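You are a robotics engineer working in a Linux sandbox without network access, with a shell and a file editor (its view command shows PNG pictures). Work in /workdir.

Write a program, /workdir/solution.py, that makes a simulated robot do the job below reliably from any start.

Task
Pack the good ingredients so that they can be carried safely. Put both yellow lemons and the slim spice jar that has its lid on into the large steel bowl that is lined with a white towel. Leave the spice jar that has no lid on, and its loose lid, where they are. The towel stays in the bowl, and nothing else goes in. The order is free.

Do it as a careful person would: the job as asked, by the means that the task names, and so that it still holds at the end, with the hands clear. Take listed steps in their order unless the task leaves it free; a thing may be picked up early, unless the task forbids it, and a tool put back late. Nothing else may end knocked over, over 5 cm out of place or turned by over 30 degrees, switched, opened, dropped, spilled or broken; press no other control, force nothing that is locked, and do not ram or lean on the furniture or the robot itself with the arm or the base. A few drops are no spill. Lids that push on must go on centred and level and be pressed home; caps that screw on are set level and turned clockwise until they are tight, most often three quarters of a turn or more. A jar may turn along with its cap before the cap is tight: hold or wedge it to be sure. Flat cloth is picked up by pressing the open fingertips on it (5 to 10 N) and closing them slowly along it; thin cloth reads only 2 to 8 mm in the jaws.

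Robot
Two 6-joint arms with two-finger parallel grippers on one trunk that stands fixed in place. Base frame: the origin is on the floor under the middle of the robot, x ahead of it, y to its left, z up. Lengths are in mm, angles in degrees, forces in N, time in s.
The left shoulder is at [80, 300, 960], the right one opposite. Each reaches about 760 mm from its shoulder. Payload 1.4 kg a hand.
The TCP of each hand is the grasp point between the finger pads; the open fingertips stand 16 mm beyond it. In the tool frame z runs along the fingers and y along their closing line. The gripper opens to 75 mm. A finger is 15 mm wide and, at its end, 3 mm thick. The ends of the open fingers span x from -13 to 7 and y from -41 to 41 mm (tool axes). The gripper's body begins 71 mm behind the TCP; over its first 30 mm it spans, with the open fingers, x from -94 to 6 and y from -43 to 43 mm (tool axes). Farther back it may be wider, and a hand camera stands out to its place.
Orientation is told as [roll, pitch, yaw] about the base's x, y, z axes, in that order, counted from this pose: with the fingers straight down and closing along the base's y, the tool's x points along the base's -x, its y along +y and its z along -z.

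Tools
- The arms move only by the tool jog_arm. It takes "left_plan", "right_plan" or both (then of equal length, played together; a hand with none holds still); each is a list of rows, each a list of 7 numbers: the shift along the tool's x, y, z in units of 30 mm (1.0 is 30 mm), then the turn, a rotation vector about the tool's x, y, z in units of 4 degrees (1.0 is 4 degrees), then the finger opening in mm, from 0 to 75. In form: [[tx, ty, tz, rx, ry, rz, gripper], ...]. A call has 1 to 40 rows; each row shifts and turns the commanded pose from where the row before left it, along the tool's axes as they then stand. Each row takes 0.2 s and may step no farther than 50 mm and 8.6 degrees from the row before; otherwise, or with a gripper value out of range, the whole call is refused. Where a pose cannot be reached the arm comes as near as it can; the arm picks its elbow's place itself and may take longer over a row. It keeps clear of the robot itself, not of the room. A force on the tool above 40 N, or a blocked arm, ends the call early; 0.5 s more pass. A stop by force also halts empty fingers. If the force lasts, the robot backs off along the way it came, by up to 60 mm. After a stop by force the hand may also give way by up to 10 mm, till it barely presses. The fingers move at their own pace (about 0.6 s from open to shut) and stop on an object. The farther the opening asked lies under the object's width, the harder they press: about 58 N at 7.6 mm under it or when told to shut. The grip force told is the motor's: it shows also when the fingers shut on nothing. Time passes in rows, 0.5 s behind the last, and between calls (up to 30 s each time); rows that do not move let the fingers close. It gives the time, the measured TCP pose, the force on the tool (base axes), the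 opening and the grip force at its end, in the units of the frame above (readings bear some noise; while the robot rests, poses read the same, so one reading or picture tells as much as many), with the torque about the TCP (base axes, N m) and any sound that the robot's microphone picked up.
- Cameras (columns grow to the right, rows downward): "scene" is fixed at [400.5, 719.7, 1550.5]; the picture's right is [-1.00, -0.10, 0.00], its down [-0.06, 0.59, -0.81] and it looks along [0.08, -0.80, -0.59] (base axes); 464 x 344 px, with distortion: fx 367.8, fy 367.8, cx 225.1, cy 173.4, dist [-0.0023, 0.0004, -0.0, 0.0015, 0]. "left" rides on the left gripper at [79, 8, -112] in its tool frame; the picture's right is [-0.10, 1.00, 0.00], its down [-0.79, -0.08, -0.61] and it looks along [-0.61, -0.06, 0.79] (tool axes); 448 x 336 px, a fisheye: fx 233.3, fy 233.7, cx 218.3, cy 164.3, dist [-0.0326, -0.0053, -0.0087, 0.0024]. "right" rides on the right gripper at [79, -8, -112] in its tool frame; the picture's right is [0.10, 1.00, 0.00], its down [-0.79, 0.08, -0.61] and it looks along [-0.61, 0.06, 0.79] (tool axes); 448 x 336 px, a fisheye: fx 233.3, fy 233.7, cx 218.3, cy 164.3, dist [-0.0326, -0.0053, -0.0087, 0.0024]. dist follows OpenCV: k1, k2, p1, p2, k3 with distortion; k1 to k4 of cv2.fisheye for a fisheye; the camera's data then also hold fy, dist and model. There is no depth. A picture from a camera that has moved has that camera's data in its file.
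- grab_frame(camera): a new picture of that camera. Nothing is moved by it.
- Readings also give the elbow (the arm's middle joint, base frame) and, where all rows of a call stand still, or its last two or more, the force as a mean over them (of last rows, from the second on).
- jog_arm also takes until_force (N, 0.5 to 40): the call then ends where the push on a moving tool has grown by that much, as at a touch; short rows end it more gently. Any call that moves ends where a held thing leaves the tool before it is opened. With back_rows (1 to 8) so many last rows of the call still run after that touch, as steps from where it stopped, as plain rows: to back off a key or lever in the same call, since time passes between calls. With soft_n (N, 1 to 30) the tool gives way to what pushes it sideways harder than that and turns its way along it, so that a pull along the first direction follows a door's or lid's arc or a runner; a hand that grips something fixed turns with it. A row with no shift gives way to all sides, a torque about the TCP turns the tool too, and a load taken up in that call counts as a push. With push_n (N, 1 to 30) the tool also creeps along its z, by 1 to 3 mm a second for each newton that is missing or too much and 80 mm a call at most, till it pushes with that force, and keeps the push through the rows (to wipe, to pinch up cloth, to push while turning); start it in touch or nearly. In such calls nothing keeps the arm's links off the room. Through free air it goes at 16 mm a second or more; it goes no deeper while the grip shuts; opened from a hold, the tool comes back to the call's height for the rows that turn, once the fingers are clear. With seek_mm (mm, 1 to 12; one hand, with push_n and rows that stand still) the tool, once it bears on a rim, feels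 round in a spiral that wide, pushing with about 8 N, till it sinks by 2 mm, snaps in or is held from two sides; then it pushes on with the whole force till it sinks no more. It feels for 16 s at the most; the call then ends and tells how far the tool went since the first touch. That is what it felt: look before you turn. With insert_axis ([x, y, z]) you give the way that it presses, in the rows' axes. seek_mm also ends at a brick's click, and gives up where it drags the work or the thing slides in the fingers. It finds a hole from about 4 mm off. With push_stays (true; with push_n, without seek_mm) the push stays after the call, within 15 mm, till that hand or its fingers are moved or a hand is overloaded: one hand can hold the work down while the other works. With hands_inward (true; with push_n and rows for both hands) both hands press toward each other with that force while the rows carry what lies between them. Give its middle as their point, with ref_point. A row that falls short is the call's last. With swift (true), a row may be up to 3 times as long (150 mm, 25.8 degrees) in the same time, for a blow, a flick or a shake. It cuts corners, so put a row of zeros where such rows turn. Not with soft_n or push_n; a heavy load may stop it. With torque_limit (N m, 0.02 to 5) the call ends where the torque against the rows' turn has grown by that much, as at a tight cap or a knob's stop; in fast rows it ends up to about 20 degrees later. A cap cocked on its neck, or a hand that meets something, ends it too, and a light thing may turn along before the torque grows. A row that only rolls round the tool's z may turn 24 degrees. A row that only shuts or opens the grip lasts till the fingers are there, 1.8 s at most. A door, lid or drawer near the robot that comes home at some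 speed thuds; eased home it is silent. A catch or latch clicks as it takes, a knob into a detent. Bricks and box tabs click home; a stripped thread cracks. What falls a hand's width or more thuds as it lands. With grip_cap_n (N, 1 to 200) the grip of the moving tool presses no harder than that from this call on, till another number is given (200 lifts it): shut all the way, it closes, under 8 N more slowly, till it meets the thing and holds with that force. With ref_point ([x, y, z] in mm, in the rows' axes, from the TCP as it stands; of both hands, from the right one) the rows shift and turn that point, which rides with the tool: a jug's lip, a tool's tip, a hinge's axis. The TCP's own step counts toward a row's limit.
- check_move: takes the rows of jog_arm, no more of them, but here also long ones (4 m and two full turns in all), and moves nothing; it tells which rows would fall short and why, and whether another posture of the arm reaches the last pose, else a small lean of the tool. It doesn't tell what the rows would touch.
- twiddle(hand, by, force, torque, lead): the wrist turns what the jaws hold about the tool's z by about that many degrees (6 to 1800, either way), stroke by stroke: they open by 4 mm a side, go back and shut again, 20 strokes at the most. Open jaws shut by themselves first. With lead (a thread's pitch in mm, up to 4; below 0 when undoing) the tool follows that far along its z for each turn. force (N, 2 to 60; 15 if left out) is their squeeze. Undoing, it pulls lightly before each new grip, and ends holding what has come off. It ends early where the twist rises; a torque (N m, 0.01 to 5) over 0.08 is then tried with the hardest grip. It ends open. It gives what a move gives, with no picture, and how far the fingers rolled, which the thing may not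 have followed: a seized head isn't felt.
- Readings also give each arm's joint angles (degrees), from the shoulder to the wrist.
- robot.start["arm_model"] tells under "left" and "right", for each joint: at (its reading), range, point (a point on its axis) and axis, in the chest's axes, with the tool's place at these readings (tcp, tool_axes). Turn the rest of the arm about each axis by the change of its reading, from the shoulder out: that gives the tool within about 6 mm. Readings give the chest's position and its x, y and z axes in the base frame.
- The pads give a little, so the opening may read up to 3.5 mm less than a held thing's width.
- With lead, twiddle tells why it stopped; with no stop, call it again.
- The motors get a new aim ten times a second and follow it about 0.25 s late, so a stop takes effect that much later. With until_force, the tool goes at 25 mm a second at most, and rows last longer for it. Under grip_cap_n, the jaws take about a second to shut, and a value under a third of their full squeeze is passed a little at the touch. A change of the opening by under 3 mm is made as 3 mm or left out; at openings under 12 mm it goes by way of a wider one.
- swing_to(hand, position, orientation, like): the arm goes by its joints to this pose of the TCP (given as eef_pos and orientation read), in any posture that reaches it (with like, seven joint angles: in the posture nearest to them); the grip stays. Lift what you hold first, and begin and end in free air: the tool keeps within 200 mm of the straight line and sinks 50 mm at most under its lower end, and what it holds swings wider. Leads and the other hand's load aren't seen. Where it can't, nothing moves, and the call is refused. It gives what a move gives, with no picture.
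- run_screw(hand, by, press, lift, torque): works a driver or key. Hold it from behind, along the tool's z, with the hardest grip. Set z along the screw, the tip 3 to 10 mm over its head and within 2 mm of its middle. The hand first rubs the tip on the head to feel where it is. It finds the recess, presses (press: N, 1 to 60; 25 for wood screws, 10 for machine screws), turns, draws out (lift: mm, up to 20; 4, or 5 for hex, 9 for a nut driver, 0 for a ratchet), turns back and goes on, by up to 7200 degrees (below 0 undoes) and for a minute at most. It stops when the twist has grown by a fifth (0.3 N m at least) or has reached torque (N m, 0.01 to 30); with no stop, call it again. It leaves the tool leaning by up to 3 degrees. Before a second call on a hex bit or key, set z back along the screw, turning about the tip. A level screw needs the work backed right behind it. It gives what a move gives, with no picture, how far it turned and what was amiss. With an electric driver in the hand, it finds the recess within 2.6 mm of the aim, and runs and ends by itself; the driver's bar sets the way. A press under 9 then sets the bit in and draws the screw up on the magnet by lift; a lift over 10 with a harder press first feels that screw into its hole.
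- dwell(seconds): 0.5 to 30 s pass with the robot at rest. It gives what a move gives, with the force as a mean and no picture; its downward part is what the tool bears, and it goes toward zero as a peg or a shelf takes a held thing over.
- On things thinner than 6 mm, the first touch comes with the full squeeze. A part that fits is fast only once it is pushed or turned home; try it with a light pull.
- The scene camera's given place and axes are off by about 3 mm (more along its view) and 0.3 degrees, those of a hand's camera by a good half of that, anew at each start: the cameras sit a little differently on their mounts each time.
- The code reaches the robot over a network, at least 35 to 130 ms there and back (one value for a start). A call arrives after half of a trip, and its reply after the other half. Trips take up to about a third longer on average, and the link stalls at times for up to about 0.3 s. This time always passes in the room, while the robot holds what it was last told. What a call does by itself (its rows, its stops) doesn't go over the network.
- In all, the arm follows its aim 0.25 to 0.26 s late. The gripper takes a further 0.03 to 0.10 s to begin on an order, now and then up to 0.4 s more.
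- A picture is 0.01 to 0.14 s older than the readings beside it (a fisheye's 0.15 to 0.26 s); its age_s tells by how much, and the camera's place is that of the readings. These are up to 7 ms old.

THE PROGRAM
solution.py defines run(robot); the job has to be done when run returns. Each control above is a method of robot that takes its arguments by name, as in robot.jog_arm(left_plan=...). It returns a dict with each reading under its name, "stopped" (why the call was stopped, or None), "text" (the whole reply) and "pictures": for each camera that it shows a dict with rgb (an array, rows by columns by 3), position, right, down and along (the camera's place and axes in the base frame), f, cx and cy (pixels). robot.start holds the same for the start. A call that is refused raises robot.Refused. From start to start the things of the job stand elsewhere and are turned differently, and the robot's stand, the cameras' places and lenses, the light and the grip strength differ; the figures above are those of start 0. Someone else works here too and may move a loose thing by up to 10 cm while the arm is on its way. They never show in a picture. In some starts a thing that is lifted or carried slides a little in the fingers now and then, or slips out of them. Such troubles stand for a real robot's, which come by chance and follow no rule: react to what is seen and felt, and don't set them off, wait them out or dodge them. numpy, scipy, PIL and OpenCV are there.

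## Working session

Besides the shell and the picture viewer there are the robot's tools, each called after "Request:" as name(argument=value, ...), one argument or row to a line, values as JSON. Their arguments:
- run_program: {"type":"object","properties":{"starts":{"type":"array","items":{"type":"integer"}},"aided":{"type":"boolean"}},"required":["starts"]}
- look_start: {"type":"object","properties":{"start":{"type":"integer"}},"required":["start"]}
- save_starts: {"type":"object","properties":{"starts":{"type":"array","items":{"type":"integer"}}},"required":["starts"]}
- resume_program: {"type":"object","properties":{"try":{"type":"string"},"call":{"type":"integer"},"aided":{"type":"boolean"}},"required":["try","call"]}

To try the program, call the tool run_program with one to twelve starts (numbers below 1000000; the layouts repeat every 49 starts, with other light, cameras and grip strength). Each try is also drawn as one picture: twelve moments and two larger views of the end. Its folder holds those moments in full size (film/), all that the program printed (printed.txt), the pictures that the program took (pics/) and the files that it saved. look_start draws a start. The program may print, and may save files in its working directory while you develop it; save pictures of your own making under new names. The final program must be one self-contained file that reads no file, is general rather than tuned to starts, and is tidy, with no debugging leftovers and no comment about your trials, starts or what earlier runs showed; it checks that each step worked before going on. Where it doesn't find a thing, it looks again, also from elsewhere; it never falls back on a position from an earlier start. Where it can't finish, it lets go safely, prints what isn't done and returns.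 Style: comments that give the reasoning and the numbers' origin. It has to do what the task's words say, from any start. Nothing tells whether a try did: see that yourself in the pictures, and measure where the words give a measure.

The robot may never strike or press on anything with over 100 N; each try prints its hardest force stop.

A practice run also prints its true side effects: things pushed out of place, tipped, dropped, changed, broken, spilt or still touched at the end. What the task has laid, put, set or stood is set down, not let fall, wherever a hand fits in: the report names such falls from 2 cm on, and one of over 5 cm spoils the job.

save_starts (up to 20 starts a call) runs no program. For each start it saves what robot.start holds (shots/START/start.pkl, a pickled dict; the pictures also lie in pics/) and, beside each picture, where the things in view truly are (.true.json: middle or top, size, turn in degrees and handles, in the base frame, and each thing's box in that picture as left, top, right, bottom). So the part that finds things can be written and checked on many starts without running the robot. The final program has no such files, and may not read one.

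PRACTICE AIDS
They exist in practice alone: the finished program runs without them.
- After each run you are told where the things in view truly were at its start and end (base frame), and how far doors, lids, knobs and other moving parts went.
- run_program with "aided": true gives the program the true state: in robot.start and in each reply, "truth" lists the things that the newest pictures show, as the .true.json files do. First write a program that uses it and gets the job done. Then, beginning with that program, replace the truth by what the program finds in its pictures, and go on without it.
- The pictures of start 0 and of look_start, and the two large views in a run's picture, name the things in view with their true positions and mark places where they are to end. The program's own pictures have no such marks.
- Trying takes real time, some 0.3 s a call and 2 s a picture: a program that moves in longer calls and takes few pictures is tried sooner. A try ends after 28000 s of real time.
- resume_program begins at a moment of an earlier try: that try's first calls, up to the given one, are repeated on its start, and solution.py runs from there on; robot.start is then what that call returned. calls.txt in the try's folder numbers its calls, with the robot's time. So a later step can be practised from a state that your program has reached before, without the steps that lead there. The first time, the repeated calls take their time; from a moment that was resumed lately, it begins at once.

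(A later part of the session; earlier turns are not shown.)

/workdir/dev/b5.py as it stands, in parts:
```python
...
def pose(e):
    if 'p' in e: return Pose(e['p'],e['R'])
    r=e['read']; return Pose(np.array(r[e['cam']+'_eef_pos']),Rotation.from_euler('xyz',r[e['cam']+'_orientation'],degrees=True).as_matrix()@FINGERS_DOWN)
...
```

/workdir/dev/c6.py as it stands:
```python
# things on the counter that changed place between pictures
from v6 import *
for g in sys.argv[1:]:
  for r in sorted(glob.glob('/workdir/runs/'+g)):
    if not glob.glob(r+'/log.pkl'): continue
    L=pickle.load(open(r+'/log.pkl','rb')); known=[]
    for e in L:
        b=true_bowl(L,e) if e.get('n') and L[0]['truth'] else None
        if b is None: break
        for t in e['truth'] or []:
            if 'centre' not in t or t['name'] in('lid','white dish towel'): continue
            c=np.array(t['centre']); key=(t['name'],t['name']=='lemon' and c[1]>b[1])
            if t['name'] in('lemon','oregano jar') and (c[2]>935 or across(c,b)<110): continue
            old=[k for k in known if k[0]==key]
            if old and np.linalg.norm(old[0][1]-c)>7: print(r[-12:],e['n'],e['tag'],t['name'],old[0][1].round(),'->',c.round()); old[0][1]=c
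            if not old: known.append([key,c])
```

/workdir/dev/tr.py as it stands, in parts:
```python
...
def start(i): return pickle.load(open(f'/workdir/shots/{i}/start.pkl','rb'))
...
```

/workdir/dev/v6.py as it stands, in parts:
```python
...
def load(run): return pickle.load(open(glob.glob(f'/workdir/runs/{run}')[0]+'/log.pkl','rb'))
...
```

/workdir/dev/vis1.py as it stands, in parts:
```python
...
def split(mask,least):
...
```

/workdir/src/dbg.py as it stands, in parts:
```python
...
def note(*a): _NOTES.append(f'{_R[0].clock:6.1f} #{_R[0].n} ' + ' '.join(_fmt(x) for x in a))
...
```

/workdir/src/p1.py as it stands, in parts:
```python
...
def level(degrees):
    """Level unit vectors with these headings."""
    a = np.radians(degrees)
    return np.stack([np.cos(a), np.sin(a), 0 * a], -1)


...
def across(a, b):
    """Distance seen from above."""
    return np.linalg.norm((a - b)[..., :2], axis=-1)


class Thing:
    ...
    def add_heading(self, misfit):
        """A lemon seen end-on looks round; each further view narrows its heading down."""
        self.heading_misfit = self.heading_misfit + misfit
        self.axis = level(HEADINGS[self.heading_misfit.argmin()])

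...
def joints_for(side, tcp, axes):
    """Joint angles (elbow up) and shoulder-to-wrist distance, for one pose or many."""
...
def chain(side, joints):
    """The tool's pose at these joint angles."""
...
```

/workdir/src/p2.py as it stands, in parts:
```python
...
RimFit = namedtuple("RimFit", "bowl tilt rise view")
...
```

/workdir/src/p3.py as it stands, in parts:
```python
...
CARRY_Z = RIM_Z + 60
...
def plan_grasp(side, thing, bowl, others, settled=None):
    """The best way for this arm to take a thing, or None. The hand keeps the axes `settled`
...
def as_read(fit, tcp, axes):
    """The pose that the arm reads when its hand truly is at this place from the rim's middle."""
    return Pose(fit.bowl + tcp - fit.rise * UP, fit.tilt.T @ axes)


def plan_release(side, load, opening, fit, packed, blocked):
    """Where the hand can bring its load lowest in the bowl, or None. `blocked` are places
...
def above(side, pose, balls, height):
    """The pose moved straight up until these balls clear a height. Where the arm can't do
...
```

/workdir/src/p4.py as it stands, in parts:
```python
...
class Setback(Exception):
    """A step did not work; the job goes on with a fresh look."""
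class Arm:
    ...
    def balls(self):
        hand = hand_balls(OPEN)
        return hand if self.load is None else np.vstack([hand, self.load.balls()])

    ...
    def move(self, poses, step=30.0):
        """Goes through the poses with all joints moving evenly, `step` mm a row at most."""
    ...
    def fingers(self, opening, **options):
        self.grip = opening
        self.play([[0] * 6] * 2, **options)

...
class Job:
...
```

View /workdir/runs/013_start98/film.png

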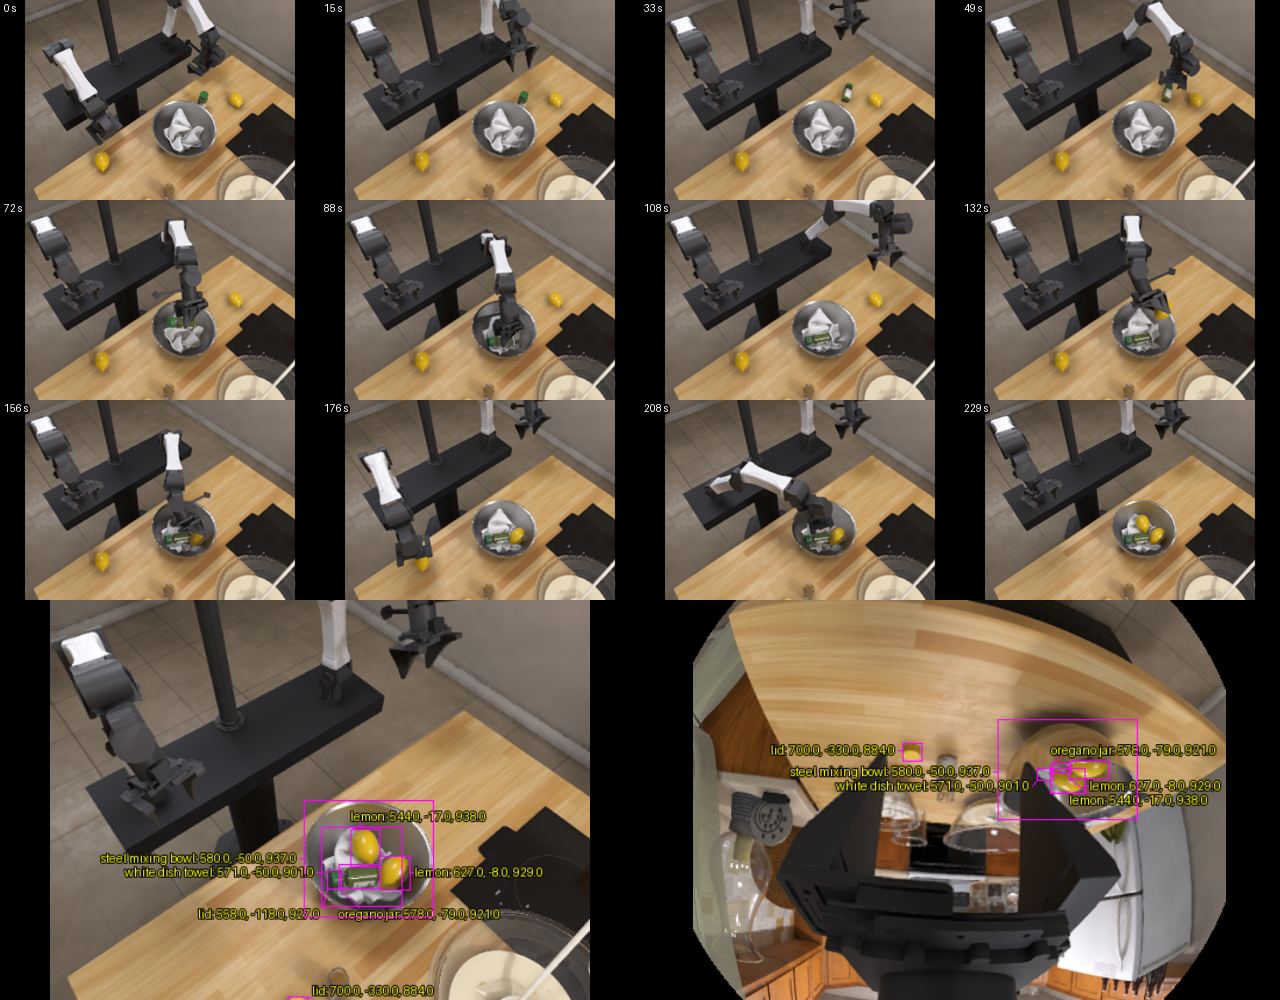

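```bash
cd /workdir; cut -c1-215 runs/013_start98/notes.txt | grep -v ' reach ' | head -70; for r in runs/013*; do echo $r $(grep -c 'grasp' $r/notes.txt) moved: $(grep -c 'grasp . True' $r/notes.txt) rel $(grep -c release $r/notes.txt); done
```

```text
   8.3 #7 bowl [ 571.6  -48.1 1000. ] (0.11 0.93)
   8.3 #7 survey 0 (jar [502.9 145.1 923.5] [0. 0. 1.] 46) (lemon [590.8 292.8 904.4] [-0.9  0.5  0. ] 20) (lemon [ 448.2 -380.6  904.4] [-0.9  0.4  0. ] 20) (loose lid [ 723.4 -358.7  878.8] [0. 0. 1.] 57)
  17.4 #10 sight left (jar [519.1 140.2 939.4] [0. 0. 1.] 49) (lemon [611.6 294.2 917.9] [-0.7  0.7  0. ] 43)
  17.4 #10 grasp 0 False (25 0 0 55 331 0 5 0 0) [0. 0. 1.]
  20.5 #13 sight left (jar [514.6 141.  938.3] [0. 0. 1.] 48) (lemon [607.6 293.8 916.5] [-0.7  0.7  0. ] 40) (loose lid [891.3 572.3 914.8] [0. 0. 1.] 77)
  20.5 #13 grasp 1 False (28 0 0 55 326 0 5 0 0) [0. 0. 1.]
  24.3 #15 closed 41.0
  27.8 #16 STOP stopped in row 12 (left hand): the held thing left the tool; the commanded pose is now the measured one | 7.1, -298.2, 1220.9] / left joints allow a turn about the tool's z of: [120.0, -120.0] / ches
  32.9 #22 bowl [ 571.6  -48.3 1000. ] (0.34 0.95)
  32.9 #22 survey 0 (jar [471.8 217.4 895.9] [-0.5  0.8 -0. ] 42) (lemon [591.  292.7 904.4] [-0.8  0.6  0. ] 20) (lemon [ 447.4 -380.1  904.5] [-0.9  0.5  0. ] 20) (open jar [ 741.1 -274.4  914.1] [0. 0. 1.] 52) (l
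  46.1 #26 sight left (jar [487.4 211.2 891.7] [-0.5  0.8 -0. ] 54) (lemon [600.6 290.5 913.3] [-0.9  0.5  0. ] 35)
  46.1 #26 grasp 0 False (20 4 0 15 437 -41 6 0 3) [-0.5  0.8 -0. ]
  49.7 #29 sight left (jar [485.1 210.2 891.1] [-0.5  0.8 -0. ] 48) (lemon [598.2 289.1 911.8] [-0.9  0.5  0. ] 37)
  49.7 #29 grasp 1 False (20 4 0 15 435 -41 6 0 3) [-0.5  0.8 -0. ]
  55.0 #32 closed 41.2
  58.9 #35 in hand 41.2 [-0.4 -0.  -0.2] ((0.00 0.00 -5.0 1.43))
  58.9 #35 release (18 -31 -24 36 -100 927 927 920 931 -72)
  67.5 #38 in hand 41.2 [0. 0. 0.] ((0.00 0.00 0.00 1.20))
  67.5 #38 aim ([ 580.2  -55.3 1000. ] [2.8 2.5 0. ] -16.5) (5.1 0.89)
  70.6 #42 in hand 41.2 [ 2.1  0.2 -3.7] ((-3.0 3.0 0.00 1.42))
  70.6 #42 aim ([ 581.5  -54.2 1000. ] [2.1 2.5 0. ] -18.0) (4.1 0.86)
  88.3 #64 lower left [598.  -93.1 947. ] 944.9 933.9 [ 0.   0.2  3.6 -2.2  2.7  2.2  2.8  2.6  2.4  1.5 -0.4  1.3  2.5  2.5  4.   2.3  4.4 -0.7  4.4  8.  11.9 14.6]
  91.2 #66 withdrawn [-15.   8.  18.]
  95.2 #69 inspect [ 583.5  -54.  1000. ] 0 1 (jar [  7.4 -35.8 916. ] [-0.5 -0.9  0. ])
 100.9 #73 bowl [ 572.7  -48.9 1000. ] (0.08 0.95)
 100.9 #73 survey 0 (lemon [590.8 292.6 904.4] [-0.9  0.5  0. ] 20) (lemon [ 447.9 -380.3  904.5] [-0.9  0.4  0. ] 20) (open jar [ 745.1 -273.9  912.4] [0. 0. 1.] 53) (loose lid [ 726.7 -357.4  876.7] [0. 0. 1.] 59)
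 109.9 #76 sight left (lemon [602.8 293.6 908.8] [-0.8  0.6  0. ] 30)
 109.9 #76 grasp 0 False (21 5 0 25 501 -30 0 0 4) [-0.8  0.6  0. ]
 112.6 #78 sight left (lemon [602.7 293.  908.2] [-0.9  0.5  0. ] 29)
 112.6 #78 grasp 1 False (21 1 0 25 501 -29 0 0 4) [-0.9  0.5  0. ]
 118.2 #84 sight left (lemon [601.6 291.5 907.5] [-0.8  0.6  0. ] 27)
 118.2 #84 grasp 2 False (21 1 0 25 499 -29 0 0 3) [-0.9  0.5  0. ]
 123.3 #87 closed 51.1
 127.7 #90 in hand 50.7 [ 0.7 -3.3  8.7] 
 127.7 #90 release (45 45 -4 48 100 945 945 938 949 -49)
 133.8 #94 in hand 50.7 [-0.7 -1.4  7.9] 
 133.8 #94 aim ([ 578.3  -51.4 1000. ] [1.4 2.4 0. ] -13.4) (2.8 0.90)
 135.8 #97 in hand 50.7 [-1.  -1.5  9.7] 
 135.8 #97 aim ([ 579.3  -50.8 1000. ] [1.7 2.1 0. ] -13.7) (2.5 0.89)
 152.7 #118 lower left [631.7  -4.2 957.7] 958.6 947.2 [ 0.   2.4 -2.6 -2.5 -1.2 -0.3  0.9 -2.5 -0.8 -0.2 -0.4  0.   0.4 -1.   4.5  0.7  0.5 -1.6  1.1  4.3  8.5]
 155.6 #120 withdrawn [-18.8   2.5  18.8]
 160.8 #123 inspect [ 575.3  -53.2 1000. ] 1 1 (lemon [ 50.5  43.1 930. ] [0.2 1.  0. ]) (jar [  3.2 -36.6 916. ] [-0.5 -0.9  0. ])
 165.7 #127 bowl [ 574.6  -48.2 1000. ] (0.54 0.95)
 165.7 #127 survey 0 (lemon [ 448.  -380.5  904.4] [-0.9  0.4  0. ] 20) (open jar [ 741.5 -274.7  914.2] [0. 0. 1.] 52) (loose lid [ 722.5 -356.7  879.1] [0. 0. 1.] 59)
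 172.5 #130 sight right (lemon [ 450.  -382.3  909.5] [-0.9  0.5  0. ] 31)
 172.5 #130 grasp 0 False (21 6 0 18 393 12 0 0 2) [-0.9  0.5  0. ]
 176.3 #133 sight right (lemon [ 450.6 -378.8  907.2] [-0.9  0.5  0. ] 28)
 176.3 #133 grasp 1 False (21 6 0 18 392 12 0 0 2) [-0.9  0.5  0. ]
 179.4 #135 sight right (lemon [ 451.1 -377.3  905. ] [-0.9  0.5  0. ] 31)
 179.4 #135 grasp 2 False (21 6 0 18 391 12 0 0 2) [-0.9  0.5  0. ]
 184.2 #137 closed 51.1
 187.3 #139 in hand 50.9 [-1.3  2.1  4. ] 
 187.3 #139 release (-35 35 56 27 90 927 927 925 934 -65)
 194.1 #142 in hand 50.5 [-1.8  3.4  4.9] 
 194.1 #142 aim ([ 577.6  -44.8 1000. ] [-0.9  0.7  0. ] -6.6) (0.73 0.92)
 196.9 #146 in hand 50.5 [-2.5  2.6  5.8] 
 196.9 #146 aim ([ 577.8  -45.6 1000. ] [-1.2  0.3  0. ] -7.2) (0.61 0.92)
 214.9 #168 lower right [542.3  -0.8 942.3] 934.2 928.2 [ 0.   3.5  3.1  5.6  2.9  6.8  5.3  3.8  8.6  6.6  6.4  3.   8.1  5.4  5.3  2.8  8.3  9.5 11.1 13.3 18.2 22.6]
 217.8 #170 withdrawn [-10.2 -12.2  31.5]
 223.4 #174 inspect [ 582.7  -52.6 1000. ] 2 1 (lemon [-29.8  35.9 930. ] [-0.9  0.5  0. ]) (lemon [ 49.8  40.6 930. ] [0.1 1.  0. ]) (jar [ -1.4 -28.9 916. ] [-0.5 -0.9  0. ])
 228.5 #178 bowl [ 572.5  -49.9 1000. ] (0.13 0.94)
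 228.5 #178 survey 0 (loose lid [ 726.6 -358.6  876.2] [0. 0. 1.] 60)
runs/013_start101 8 moved: 0 rel 3
runs/013_start103 8 moved: 0 rel 3
runs/013_start106 8 moved: 0 rel 3
runs/013_start112 8 moved: 0 rel 4
runs/013_start117 8 moved: 0 rel 3
runs/013_start120 8 moved: 0 rel 3
runs/013_start125 9 moved: 0 rel 3
runs/013_start129 8 moved: 0 rel 4
runs/013_start134 8 moved: 0 rel 3
runs/013_start98 10 moved: 0 rel 3
```

```bash
cd /workdir/src; cat > inj.py <<'E'


# ---- development only: falsify the program's own estimates to exercise its recovery paths
_RNG = []
def _rng(job):
    if not _RNG: _RNG.append(np.random.default_rng(int(job.robot.start['pictures']['scene']['rgb'].sum()) + SEED))
    return _RNG[0]
_choose, _place, _pick, _done = Job.choose, Job.place, Job.pick, set()
def choose(self):
    c = _choose(self)
    if c and 'thing' in MODE:
        t = c[1]; key = (t.kind, c[0].side)
        if key not in _done:
            _done.add(key); r = _rng(self); old = t.centre
            for _ in range(50):
                p = old + r.uniform(75, 100) * level(r.uniform(0, 360))
                if across(p, self.bowl) > 175 and p[0] > 360 and all(across(p, o.centre) > 75 for o in self.things if o is not t):
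                    t.centre = p
                    if t.kind == 'lemon': t.heading_misfit = np.roll(t.heading_misfit, r.integers(30)); t.add_heading(0)
                    g = plan_grasp(c[0].side, t, self.bowl, [o for o in self.things if o is not t])
                    if g: note('INJECT thing', t.kind, old, p); return c[0], t, g
            t.centre = old
    return c
def place(self, arm):
    key = ('bowl', arm.load.kind, arm.side)
    if 'bowl' in MODE and key not in _done:
        _done.add(key); r = _rng(self); old = self.bowl
        self.bowl = old + r.uniform(20, 100) * level(r.uniform(0, 360)); note('INJECT bowl', old, self.bowl)
    return _place(self, arm)
def pick(self, arm, thing, grasp):
    _pick(self, arm, thing, grasp)
    key = ('drop', thing.kind)
    if 'drop' + thing.kind in MODE and key not in _done:
        _done.add(key); r = _rng(self)
        rel = plan_release(arm.side, arm.load, 70, RimFit(self.bowl, np.eye(3), -10.0, None), self.packed, [])
        goal = above(arm.side, as_read(RimFit(self.bowl, np.eye(3), -10.0, None), rel.tcp, rel.axes), arm.balls(), CARRY_Z)
        a, b = (joints_for(arm.side, *p)[0] for p in (arm.pose, goal)); share = r.choice([0, 0.15, 0.3, 0.5, 1.0])
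        if share: arm.move([above(arm.side, chain(arm.side, a + share * (b - a)), arm.balls(), CARRY_Z)])
        note('INJECT drop', thing.kind, share, arm.pose.tcp)
        arm.fingers(75); arm.fingers(0)
        raise Setback('injected drop')
Job.choose, Job.place, Job.pick = choose, place, pick
E
cat > build.sh <<'E'
#!/bin/bash
cd /workdir/src
if [ "$1" = final ]; then cat p1.py p2.py p3.py p4.py | grep -v '#DBG' > ../solution.py
elif [ "$1" = inject ]; then (cat p1.py p2.py p3.py p4.py dbg.py; echo "MODE = '$2'.split(','); SEED = ${3:-0}"; cat inj.py) > ../solution.py
else cat p1.py p2.py p3.py p4.py dbg.py > ../solution.py; fi
python3 -m py_compile ../solution.py && wc -l ../solution.py
E
mkdir -p ../dev/keep; cp -r /workdir/src /workdir/dev/keep/src_013; ./build.sh inject thing,bowl
```

```text
1366 ../solution.py
```

Request:
run_program(
  starts=[50,53,57,63,71,80],
  aided=true,
)

```text
start 50: the program ran to its end; ended at 281 s after 201 calls; force stops 0; side effects: none; picture: runs/014_start50/film.png
truly, at the start (base frame, mm): oregano jar middle [466.0, 260.0, 925.0], turned 105.0 degrees; lemon middle [565.0, 235.0, 903.0]; lemon middle [549.0, -310.0, 903.0]; lid middle [466.0, 260.0, 969.0], turned 105.0 degrees; lid middle [700.0, -280.0, 884.0], turned -90.0 degrees; white dish towel middle [576.0, -1.0, 919.0], its own corners [[532.0, 42.0, 892.0], [547.0, -53.0, 890.0], [638.0, -30.0, 919.0], [625.0, 78.0, 956.0]], 20% lying open; steel mixing bowl middle [580.0, 0.0, 937.0], turned -90.0 degrees; cumin jar middle [720.0, -200.0, 925.0], turned -90.0 degrees
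truly, at the end (base frame, mm): oregano jar middle [578.0, -14.0, 915.0], turned 164.0 degrees; lemon middle [527.0, -26.0, 937.0]; lemon middle [574.0, 69.0, 935.0]; lid middle [585.0, 30.0, 923.0], turned 164.0 degrees; lid middle [700.0, -280.0, 884.0], turned -90.0 degrees
Done: both lemons and the closed jar were seen in the bowl.
calls 201 clock 280 pics 49

start 53: the program ran to its end; ended at 245 s after 195 calls; force stops 0; side effects: none; picture: runs/014_start53/film.png
truly, at the start (base frame, mm): oregano jar middle [492.0, 296.0, 925.0], turned 48.0 degrees; lemon middle [652.0, 306.0, 903.0]; lemon middle [563.0, -303.0, 903.0]; lid middle [492.0, 296.0, 969.0], turned 48.0 degrees; lid middle [750.0, -280.0, 884.0], turned -90.0 degrees; white dish towel middle [626.0, -1.0, 919.0], its own corners [[582.0, 42.0, 892.0], [597.0, -53.0, 890.0], [688.0, -30.0, 919.0], [675.0, 78.0, 956.0]], 20% lying open; steel mixing bowl middle [630.0, 0.0, 937.0], turned -90.0 degrees; cumin jar middle [770.0, -200.0, 925.0], turned -90.0 degrees
truly, at the end (base frame, mm): oregano jar middle [659.0, 3.0, 920.0], turned -52.0 degrees; lemon middle [670.0, -60.0, 939.0]; lemon middle [621.0, 57.0, 928.0]
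Done: both lemons and the closed jar were seen in the bowl.
calls 195 clock 244 pics 47

start 57: the program ran to its end; ended at 240 s after 193 calls; force stops 0; side effects: none; picture: runs/014_start57/film.png
truly, at the start (base frame, mm): oregano jar middle [387.0, 272.0, 925.0], turned -26.0 degrees; lemon middle [549.0, 336.0, 903.0]; lemon middle [574.0, -242.0, 903.0]; lid middle [387.0, 272.0, 969.0], turned -26.0 degrees; white dish towel middle [526.0, -1.0, 919.0], its own corners [[482.0, 42.0, 892.0], [497.0, -53.0, 890.0], [588.0, -30.0, 919.0], [575.0, 78.0, 956.0]], 20% lying open; steel mixing bowl middle [530.0, 0.0, 937.0], turned -90.0 degrees; lid middle [650.0, -280.0, 884.0], turned -90.0 degrees; cumin jar middle [670.0, -200.0, 925.0], turned -90.0 degrees
truly, at the end (base frame, mm): oregano jar middle [552.0, -14.0, 918.0], turned 122.0 degrees; lemon middle [465.0, -1.0, 937.0]; lemon middle [525.0, 58.0, 930.0]; lid middle [512.0, -33.0, 921.0], turned 122.0 degrees; lid middle [650.0, -280.0, 884.0], turned -90.0 degrees; cumin jar middle [670.0, -200.0, 925.0], turned -90.0 degrees; steel mixing bowl middle [530.0, 0.0, 937.0], turned -90.0 degrees; white dish towel middle [525.0, -1.0, 900.0], its own corners [[483.0, 35.0, 888.0], [499.0, -51.0, 887.0], [593.0, -39.0, 907.0], [522.0, 76.0, 904.0]], 21% lying open
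truly, parts that move: salt jar clip turns from 0 (shut) to 100 (open) degrees: 0 at the start, 0 to 0 on the way, 0 at the end
Done: both lemons and the closed jar were seen in the bowl.
calls 193 clock 239 pics 45

start 63: the program ran to its end; ended at 255 s after 191 calls; force stops 0; side effects: none; picture: runs/014_start63/film.png
truly, at the start (base frame, mm): oregano jar middle [494.0, 159.0, 925.0], turned -100.0 degrees; lemon middle [691.0, 188.0, 903.0]; lemon middle [585.0, -328.0, 903.0]; lid middle [494.0, 159.0, 969.0], turned -100.0 degrees; white dish towel middle [626.0, -51.0, 919.0], its own corners [[582.0, -8.0, 892.0], [597.0, -103.0, 890.0], [688.0, -80.0, 919.0], [675.0, 28.0, 956.0]], 20% lying open; steel mixing bowl middle [630.0, -50.0, 937.0], turned -90.0 degrees
truly, at the end (base frame, mm): lemon middle [579.0, -61.0, 931.0]; lemon middle [677.0, 6.0, 942.0]; steel mixing bowl middle [629.0, -52.0, 937.0], turned -88.0 degrees
Setback: the jar is no longer where it was seen
Done: both lemons and the closed jar were seen in the bowl.
calls 191 clock 254 pics 51

start 71: the program ran to its end; ended at 268 s after 199 calls; force stops 0; side effects: none; picture: runs/014_start71/film.png
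truly, at the start (base frame, mm): oregano jar middle [485.0, 210.0, 925.0], turned 117.0 degrees; lemon middle [634.0, 265.0, 903.0]; lemon middle [505.0, -373.0, 903.0]; lid middle [485.0, 210.0, 969.0], turned 117.0 degrees; white dish towel middle [576.0, -101.0, 919.0], its own corners [[532.0, -58.0, 892.0], [547.0, -153.0, 890.0], [638.0, -130.0, 919.0], [625.0, -22.0, 956.0]], 20% lying open; steel mixing bowl middle [580.0, -100.0, 937.0], turned -90.0 degrees; lid middle [700.0, -380.0, 884.0], turned -90.0 degrees; cumin jar middle [720.0, -300.0, 925.0], turned -90.0 degrees
truly, at the end (base frame, mm): oregano jar middle [576.0, -127.0, 918.0], turned -178.0 degrees; lemon middle [644.0, -99.0, 932.0]; lemon middle [589.0, -35.0, 934.0]; steel mixing bowl middle [580.0, -100.0, 937.0], turned -89.0 degrees; white dish towel middle [566.0, -97.0, 904.0], its own corners [[527.0, -61.0, 894.0], [542.0, -148.0, 887.0], [634.0, -138.0, 900.0], [574.0, -34.0, 907.0]], 19% lying open; lid middle [574.0, -83.0, 915.0], turned -178.0 degrees; cumin jar middle [720.0, -300.0, 925.0], turned -90.0 degrees; lid middle [700.0, -380.0, 884.0], turned -90.0 degrees
Setback: the lemon is no longer where it was seen
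Setback: the lemon is no longer where it was seen
Done: both lemons and the closed jar were seen in the bowl.
calls 199 clock 267 pics 54

start 80: the program ran to its end; ended at 272 s after 197 calls; force stops 0; side effects: none; picture: runs/014_start80/film.png
truly, at the start (base frame, mm): oregano jar middle [576.0, 337.0, 925.0], turned -10.0 degrees; lemon middle [584.0, 205.0, 903.0]; lemon middle [505.0, -352.0, 903.0]; lid middle [576.0, 337.0, 969.0], turned -10.0 degrees; lid middle [700.0, -280.0, 884.0], turned -90.0 degrees; white dish towel middle [576.0, -1.0, 919.0], its own corners [[532.0, 42.0, 892.0], [547.0, -53.0, 890.0], [638.0, -30.0, 919.0], [625.0, 78.0, 956.0]], 20% lying open; steel mixing bowl middle [580.0, 0.0, 937.0], turned -90.0 degrees; cumin jar middle [720.0, -200.0, 925.0], turned -90.0 degrees
truly, at the end (base frame, mm): oregano jar middle [603.0, -14.0, 919.0], turned 154.0 degrees; lemon middle [608.0, 50.0, 929.0]; lemon middle [541.0, 20.0, 935.0]; lid middle [563.0, -34.0, 922.0], turned 154.0 degrees; lid middle [700.0, -280.0, 884.0], turned -90.0 degrees
Done: both lemons and the closed jar were seen in the bowl.
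calls 197 clock 271 pics 47
```

```bash
cd /workdir; for r in runs/014*; do echo "== $r"; cut -c1-170 $r/notes.txt | grep -E 'INJECT|grasp . True|aim| bowl |STOP|TEXT|closed' | grep -v '  T '; done; cd dev; python3 st.py '014_*'; python3 c6.py '014_*'
```

```text
== runs/014_start50
   8.5 #7 bowl [ 577.4    2.8 1000. ] (0.24 0.94)
   8.5 #7 INJECT thing jar [462.4 265.3 924.5] [410.8 191.9 924.5]
  20.2 #10 grasp 0 True (28 0 0 55 265 0 5 0 0) [0. 0. 1.]
  34.1 #20 closed 41.8
  37.2 #22 INJECT bowl [ 577.4    2.8 1000. ] [ 496.2  -38.2 1000. ]
  44.4 #26 aim None (2.1 0.18)
  50.3 #29 bowl [ 576.8    3.6 1000. ] (0.31 0.95)
  59.5 #35 aim ([ 577.5   -0.2 1000. ] [3.2 0.6 0. ] -7.8) (1.62 0.85)
  62.0 #38 aim ([ 576.9   -0.1 1000. ] [2.9 1.1 0. ] -8.9) (1.53 0.82)
  95.2 #72 bowl [ 577.3    2.5 1000. ] (0.19 0.94)
  95.2 #72 INJECT thing lemon [ 542.8 -306.9  904.4] [ 612.2 -254.   904.4]
 107.6 #75 grasp 0 True (21 1 0 23 475 55 0 0 3) [-0.6  0.8  0. ]
 139.6 #91 closed 51.4
 143.7 #94 INJECT bowl [ 577.3    2.5 1000. ] [ 593.9   55.1 1000. ]
 152.1 #100 aim ([ 595.3   25.5 1000. ] [ 3.6 -4.3  0. ] 11.2) (12.4 0.76)
 155.1 #104 aim ([ 588.9   13.3 1000. ] [ 0.5 -3.7  0. ] -3.9) (3.8 0.66)
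 156.8 #106 aim ([ 574.8    1.8 1000. ] [-2.8 -1.2  0. ] -9.1) (4.7 0.80)
 158.4 #108 aim ([ 573.3   -2.  1000. ] [-3.9 -1.5  0. ] -13.6) (3.4 0.83)
 187.9 #138 bowl [ 577.4    5.6 1000. ] (0.31 0.92)
 187.9 #138 INJECT thing lemon [560.6 241.  903.6] [476.  211.3 903.6]
 198.4 #141 grasp 0 True (21 2 0 23 488 -42 0 0 2) [-0.7  0.7  0. ]
 223.7 #155 closed 51.4
 228.0 #158 INJECT bowl [ 577.4    5.6 1000. ] [ 483.3  -23.2 1000. ]
 234.8 #160 aim None (3.1 0.13)
 238.5 #163 bowl [ 578.1    3.8 1000. ] (0.32 0.95)
 245.8 #166 aim ([ 575.4   -2.7 1000. ] [2.6 0.5 0. ] -7.4) (1.61 0.92)
 248.2 #169 aim ([ 574.    -3.4 1000. ] [2.6 0.7 0. ] -8.9) (1.42 0.91)
 280.3 #201 bowl [ 577.3    5.4 1000. ] (0.39 0.95)
== runs/014_start53
   8.9 #7 bowl [ 633.6    1.1 1000. ] (0.60 0.95)
   8.9 #7 INJECT thing jar [490.7 297.9 924.8] [553.5 367.6 924.8]
  17.7 #10 grasp 0 True (28 0 0 55 288 0 5 0 0) [0. 0. 1.]
  31.4 #20 closed 41.2
  34.4 #22 INJECT bowl [ 633.6    1.1 1000. ] [ 665.7   79.  1000. ]
  40.8 #26 aim None (2.4 0.35)
  45.0 #29 bowl [ 633.7    1.1 1000. ] (0.69 0.95)
  51.1 #32 aim ([ 630.5   -5.3 1000. ] [0.1 2.4 0. ] -9.9) (1.92 0.89)
  54.7 #36 aim ([ 630.3   -6.9 1000. ] [-0.3  2.2  0. ] -11.0) (1.61 0.86)
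  86.5 #69 bowl [ 634.5    1.4 1000. ] (1.10 0.95)
  86.5 #69 INJECT thing lemon [ 564.3 -299.7  904.8] [ 651.5 -277.9  904.8]
  96.2 #73 grasp 0 True (21 7 0 42 476 -70 0 0 6) [0.3 1.  0. ]
 106.9 #80 TEXT (right hand out of reach, approached as far as the arm can: row 1 (row 1: joint 4 at its end (1 is at the shoulder); short by 6.0 mm and 1.0 degrees))
 120.4 #90 closed 51.1
 124.6 #93 INJECT bowl [ 634.5    1.4 1000. ] [ 643.2  -24.9 1000. ]
 135.1 #96 aim ([ 627.4    2.  1000. ] [-5.3  1.9  0. ] -20.5) (15.8 0.87)
 137.8 #98 aim ([ 622.3   13.5 1000. ] [-2.   4.5  0. ] -19.4) (7.3 0.90)
 140.0 #101 aim ([ 622.3   14.2 1000. ] [-1.7  5.   0. ] -20.8) (6.6 0.92)
 172.0 #134 bowl [ 634.8    1.6 1000. ] (1.25 0.95)
 172.0 #134 INJECT thing lemon [654.4 305.1 904.8] [604.2 242.5 904.8]
 179.8 #138 grasp 0 True (17 23 7 48 497 -54 0 0 22) [-0.2  1.   0. ]
 198.2 #153 closed 52.2
 202.5 #156 INJECT bowl [ 634.8    1.6 1000. ] [ 680.7   -2.9 1000. ]
 209.9 #159 aim ([ 663.4   -3.1 1000. ] [-1.5 -3.9  0. ] -4.4) (4.5 0.84)
 212.5 #162 aim ([ 648.    -1.8 1000. ] [-0.2 -1.9  0. ] -9.3) (3.7 0.86)
 214.2 #164 aim ([ 634.9   -2.6 1000. ] [-0.   0.7  0. ] -8.8) (2.5 0.85)
 215.5 #166 aim ([ 630.7   -3.  1000. ] [-0.1  1.4  0. ] -9.1) (1.17 0.88)
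 243.7 #195 bowl [ 633.5    1.4 1000. ] (0.65 0.94)
== runs/014_start57
   8.7 #7 bowl [ 529.9    1.1 1000. ] (0.14 0.95)
   8.7 #7 INJECT thing jar [383.3 277.6 924.9] [461.8 230.7 924.9]
  22.0 #14 grasp 0 True (28 0 0 55 205 0 5 0 0) [0. 0. 1.]
  36.4 #23 closed 41.5
  40.3 #26 INJECT bowl [ 529.9    1.1 1000. ] [ 538.6   29.9 1000. ]
  48.8 #32 aim ([ 530.8    1.2 1000. ] [ 3.1 -0.9  0. ] -2.5) (9.7 0.92)
  50.8 #35 aim ([ 528.3   -2.7 1000. ] [ 1.3 -0.   0. ] -3.9) (0.52 0.92)
  82.1 #66 bowl [ 529.6    2.3 1000. ] (0.43 0.94)
  82.1 #66 INJECT thing lemon [ 573.4 -239.8  904.4] [ 649.7 -289.2  904.4]
  91.7 #70 grasp 0 True (21 0 0 20 489 18 0 0 1) [-1.   0.2  0. ]
 113.4 #86 closed 51.1
 117.5 #89 INJECT bowl [ 529.6    2.3 1000. ] [ 560.5   15.6 1000. ]
 123.5 #92 aim ([ 538.3    6.1 1000. ] [-0.2 -5.1  0. ] -0.34) (7.9 0.82)
 125.7 #95 aim ([ 533.4    0.7 1000. ] [-0.5 -3.1  0. ] -0.13) (1.30 0.85)
 127.0 #97 aim ([ 528.2   -1.8 1000. ] [-1.9 -0.1  0. ] -6.1) (1.01 0.88)
 157.4 #130 bowl [ 530.     1.7 1000. ] (0.79 0.89)
 157.4 #130 INJECT thing lemon [546.2 340.  904. ] [595.5 273.7 904. ]
 164.4 #133 grasp 0 True (21 4 0 35 469 -69 0 0 5) [-0.4  0.9  0. ]
 184.2 #148 closed 50.8
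 188.1 #151 INJECT bowl [ 530.     1.7 1000. ] [ 475.8   49.2 1000. ]
 195.9 #153 aim None (7.9 0.39)
 198.9 #156 bowl [ 527.4    4.7 1000. ] (0.38 0.93)
 205.8 #159 aim ([ 529.6   -1.8 1000. ] [ 2.  -0.3  0. ] -6.2) (1.23 0.91)
 207.8 #162 aim ([ 531.     0.3 1000. ] [ 1.9 -0.3  0. ] -6.6) (0.79 0.91)
 239.4 #193 bowl [ 528.6    4.5 1000. ] (0.32 0.92)
== runs/014_start63
   8.9 #7 bowl [ 624.4  -56.1 1000. ] (0.49 0.75)
   8.9 #7 INJECT thing jar [519.6 143.4 916.4] [455.6 101.8 916.4]
  23.3 #16 bowl [ 626.3  -62.3 1000. ] (0.22 0.67)
  38.1 #24 closed 41.8
  41.1 #26 INJECT bowl [ 626.3  -62.3 1000. ] [ 618.2  -27.5 1000. ]
  46.2 #28 aim ([ 623.1  -40.1 1000. ] [5.1 1.3 0. ] -4.0) (4.2 0.79)
  49.5 #32 aim ([ 623.3  -46.  1000. ] [3.6 0.4 0. ] -6.2) (1.92 0.79)
  52.3 #35 aim ([ 622.3  -48.  1000. ] [3.1 0.7 0. ] -5.3) (1.44 0.82)
  84.4 #66 bowl [ 631.6  -69.3 1000. ] (0.06 0.71)
  84.4 #66 INJECT thing lemon [701.7 170.8 904.4] [768.3 121.4 904.4]
  94.1 #70 grasp 0 True (20 7 4 47 498 25 0 0 8) [0.9 0.4 0. ]
 112.6 #82 closed 51.8
 117.3 #85 INJECT bowl [ 631.6  -69.3 1000. ] [ 692.2  -62.1 1000. ]
 124.5 #88 aim None (2.2 0.23)
 129.6 #91 bowl [ 632.4  -65.9 1000. ] (0.29 0.81)
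 136.2 #94 aim ([ 629.8  -56.8 1000. ] [ 0.1 -0.9  0. ] -0.73) (0.96 0.80)
 138.9 #97 aim ([ 629.8  -52.4 1000. ] [ 0.7 -1.3  0. ] -4.1) (0.69 0.80)
 171.1 #129 bowl [ 630.5  -70.  1000. ] (0.04 0.64)
 171.1 #129 INJECT thing lemon [ 583.4 -339.   903.4] [ 562.  -259.2  903.4]
 178.1 #132 grasp 0 True (21 3 0 23 485 18 0 0 1) [-0.9  0.4  0. ]
 196.8 #145 closed 51.8
 201.1 #148 INJECT bowl [ 630.5  -70.  1000. ] [ 616.5 -100.2 1000. ]
 207.4 #151 aim None (16.8 0.76)
 211.7 #154 bowl [ 630.4  -70.  1000. ] (0.05 0.64)
 219.8 #157 aim ([ 631.1  -60.9 1000. ] [-1.6  1.1  0. ] -4.9) (1.46 0.67)
 224.7 #163 aim ([ 629.4  -56.7 1000. ] [-0.7  1.2  0. ] -4.9) (0.65 0.69)
 254.2 #191 bowl [ 630.5  -70.1 1000. ] (0.04 0.64)
== runs/014_start71
   8.4 #7 bowl [ 571.5  -99.5 1000. ] (0.04 0.85)
   8.4 #7 INJECT thing jar [475.  206.5 925.2] [511.6 124.8 925.2]
  18.9 #10 grasp 0 True (28 0 0 55 295 0 5 0 0) [0. 0. 1.]
  33.7 #21 closed 40.9
  36.7 #23 INJECT bowl [ 571.5  -99.5 1000. ] [ 597.7  -46.9 1000. ]
  43.8 #27 aim None (2.7 0.15)
  48.8 #30 bowl [ 571.6  -99.5 1000. ] (0.03 0.85)
  58.0 #36 aim ([ 580.  -103.3 1000. ] [0.6 1.6 0. ] -10.8) (2.2 0.86)
  61.3 #40 aim ([ 581.  -102.3 1000. ] [0.5 1.3 0. ] -9.1) (0.99 0.80)
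  89.2 #69 bowl [ 569.4 -101.4 1000. ] (0.06 0.86)
  89.2 #69 INJECT thing lemon [620.5 259.5 904.1] [595.9 182.2 904.1]
 105.8 #78 bowl [ 569.9  -99.4 1000. ] (0.05 0.86)
 128.8 #92 closed 50.8
 133.0 #95 INJECT bowl [ 569.9  -99.4 1000. ] [ 560.2  -57.4 1000. ]
 139.8 #99 aim None (0.72 0.14)
 144.2 #102 bowl [ 570.  -101.1 1000. ] (0.05 0.86)
 150.9 #105 aim ([ 576.9 -109.4 1000. ] [0.5 3.1 0. ] -17.0) (4.9 0.91)
 153.7 #109 aim ([ 576.9 -110.8 1000. ] [-0.1  2.8  0. ] -17.4) (3.7 0.90)
 181.3 #137 bowl [ 569.7 -101.  1000. ] (0.12 0.84)
 181.3 #137 INJECT thing lemon [ 494.5 -373.2  904.3] [ 587.7 -356.9  904.3]
 200.9 #147 bowl [ 569.8 -101.2 1000. ] (0.18 0.87)
 220.1 #157 closed 51.1
 224.1 #160 INJECT bowl [ 569.8 -101.2 1000. ] [ 544.3  -87.5 1000. ]
 232.1 #162 aim ([ 575.8  -94.8 1000. ] [0.9 4.6 0. ] -1.60) (12.4 0.87)
 234.2 #165 aim ([ 583.   -99.9 1000. ] [0.  1.1 0. ] -3.0) (0.92 0.91)
 236.6 #168 aim ([ 583.3  -99.5 1000. ] [-0.3  0.7  0. ] -2.9) (0.13 0.91)
 266.7 #199 bowl [ 571.6  -98.7 1000. ] (0.19 0.88)
== runs/014_start80
   8.5 #7 bowl [ 579.1    1.1 1000. ] (0.05 0.95)
   8.5 #7 INJECT thing jar [573.1 338.1 923.6] [498.2 396.7 923.6]
  18.9 #10 grasp 0 True (28 0 0 55 359 0 5 0 0) [0. 0. 1.]
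  32.7 #20 closed 41.2
  35.8 #22 INJECT bowl [ 579.1    1.1 1000. ] [ 517.3    4.2 1000. ]
  43.7 #27 aim None (1.01 0.19)
  49.6 #30 bowl [ 579.2   -0.3 1000. ] (0.14 0.95)
  57.6 #33 aim ([ 581.6    2.4 1000. ] [-0.3  0.5  0. ] -3.0) (0.27 0.81)
  59.9 #36 aim ([ 583.     3.8 1000. ] [-0.5  0.4  0. ] -3.6) (0.20 0.81)
  92.5 #70 bowl [ 579.2   -0.6 1000. ] (0.17 0.95)
  92.5 #70 INJECT thing lemon [582.8 208.  904.4] [488.3 231.5 904.4]
 103.3 #73 grasp 0 True (16 22 8 20 491 53 0 0 19) [0.4 0.9 0. ]
 128.4 #87 closed 53.8
 132.8 #90 INJECT bowl [ 579.2   -0.6 1000. ] [ 544.4  -22.  1000. ]
 140.2 #93 aim ([ 566.2   -7.8 1000. ] [-3.6  6.3  0. ] 5.7) (11.2 0.80)
 142.8 #96 aim ([ 583.2    4.4 1000. ] [-1.7  0.5  0. ] -4.0) (5.0 0.91)
 146.4 #99 aim ([ 584.4    4.6 1000. ] [-1.4 -0.4  0. ] -2.1) (0.21 0.92)
 147.6 #101 aim ([ 584.     5.8 1000. ] [-0.4  0.   0. ] -2.8) (0.10 0.92)
 179.0 #133 bowl [ 578.8   -1.5 1000. ] (0.25 0.95)
 179.0 #133 INJECT thing lemon [ 507.4 -346.6  904.5] [ 487.1 -440.8  904.5]
 189.1 #136 grasp 0 True (21 7 0 28 448 -76 0 0 5) [0.3 1.  0. ]
 216.1 #150 closed 51.2
 220.1 #153 INJECT bowl [ 578.8   -1.5 1000. ] [ 573.  -27. 1000.]
 230.3 #156 aim ([ 579.7   -4.5 1000. ] [-2.  -1.1  0. ] -1.77) (5.9 0.91)
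 235.4 #160 aim ([ 578.5   -3.1 1000. ] [-1.4 -1.2  0. ] -1.70) (0.33 0.90)
 238.2 #164 aim ([ 577.     0.4 1000. ] [-0.9 -1.   0. ] -0.98) (0.28 0.90)
 270.6 #197 bowl [ 578.7   -0.3 1000. ] (0.10 0.95)
014_start50    577.4 2.8     oL 932-16 lR 953-19 lL 951-14       plans 5 short 0 aims 10 None 2 sights 11 reach? 0
014_start53    633.6 1.1     oL 943-21 lR 941-11 lL 975-36       plans 5 short 1 aims 10 None 1 sights 11 reach? 1
014_start57    529.9 1.1     oL 934-15 lR 938-7 lL 944-7         plans 4 short 0 aims 8 None 1 sights 11 reach? 0
014_start63    624.4 -56.1   oL 939-22 lL 964-32 lR 967-25       plans 5 short 0 aims 9 None 2 sights 11 reach? 0
014_start71    571.5 -99.5   oL 941-19 lL 960-27 lR 941-7        plans 5 short 0 aims 9 None 2 sights 11 reach? 0
014_start80    579.1 1.1     oL 935-15 lL 937-6 lR 938-3         plans 6 short 0 aims 10 None 1 sights 11 reach? 0
lemon height [948. 967. 975.] drop [12. 32. 36.]
jar height [937. 942. 943.] drop [18. 22. 22.]
```

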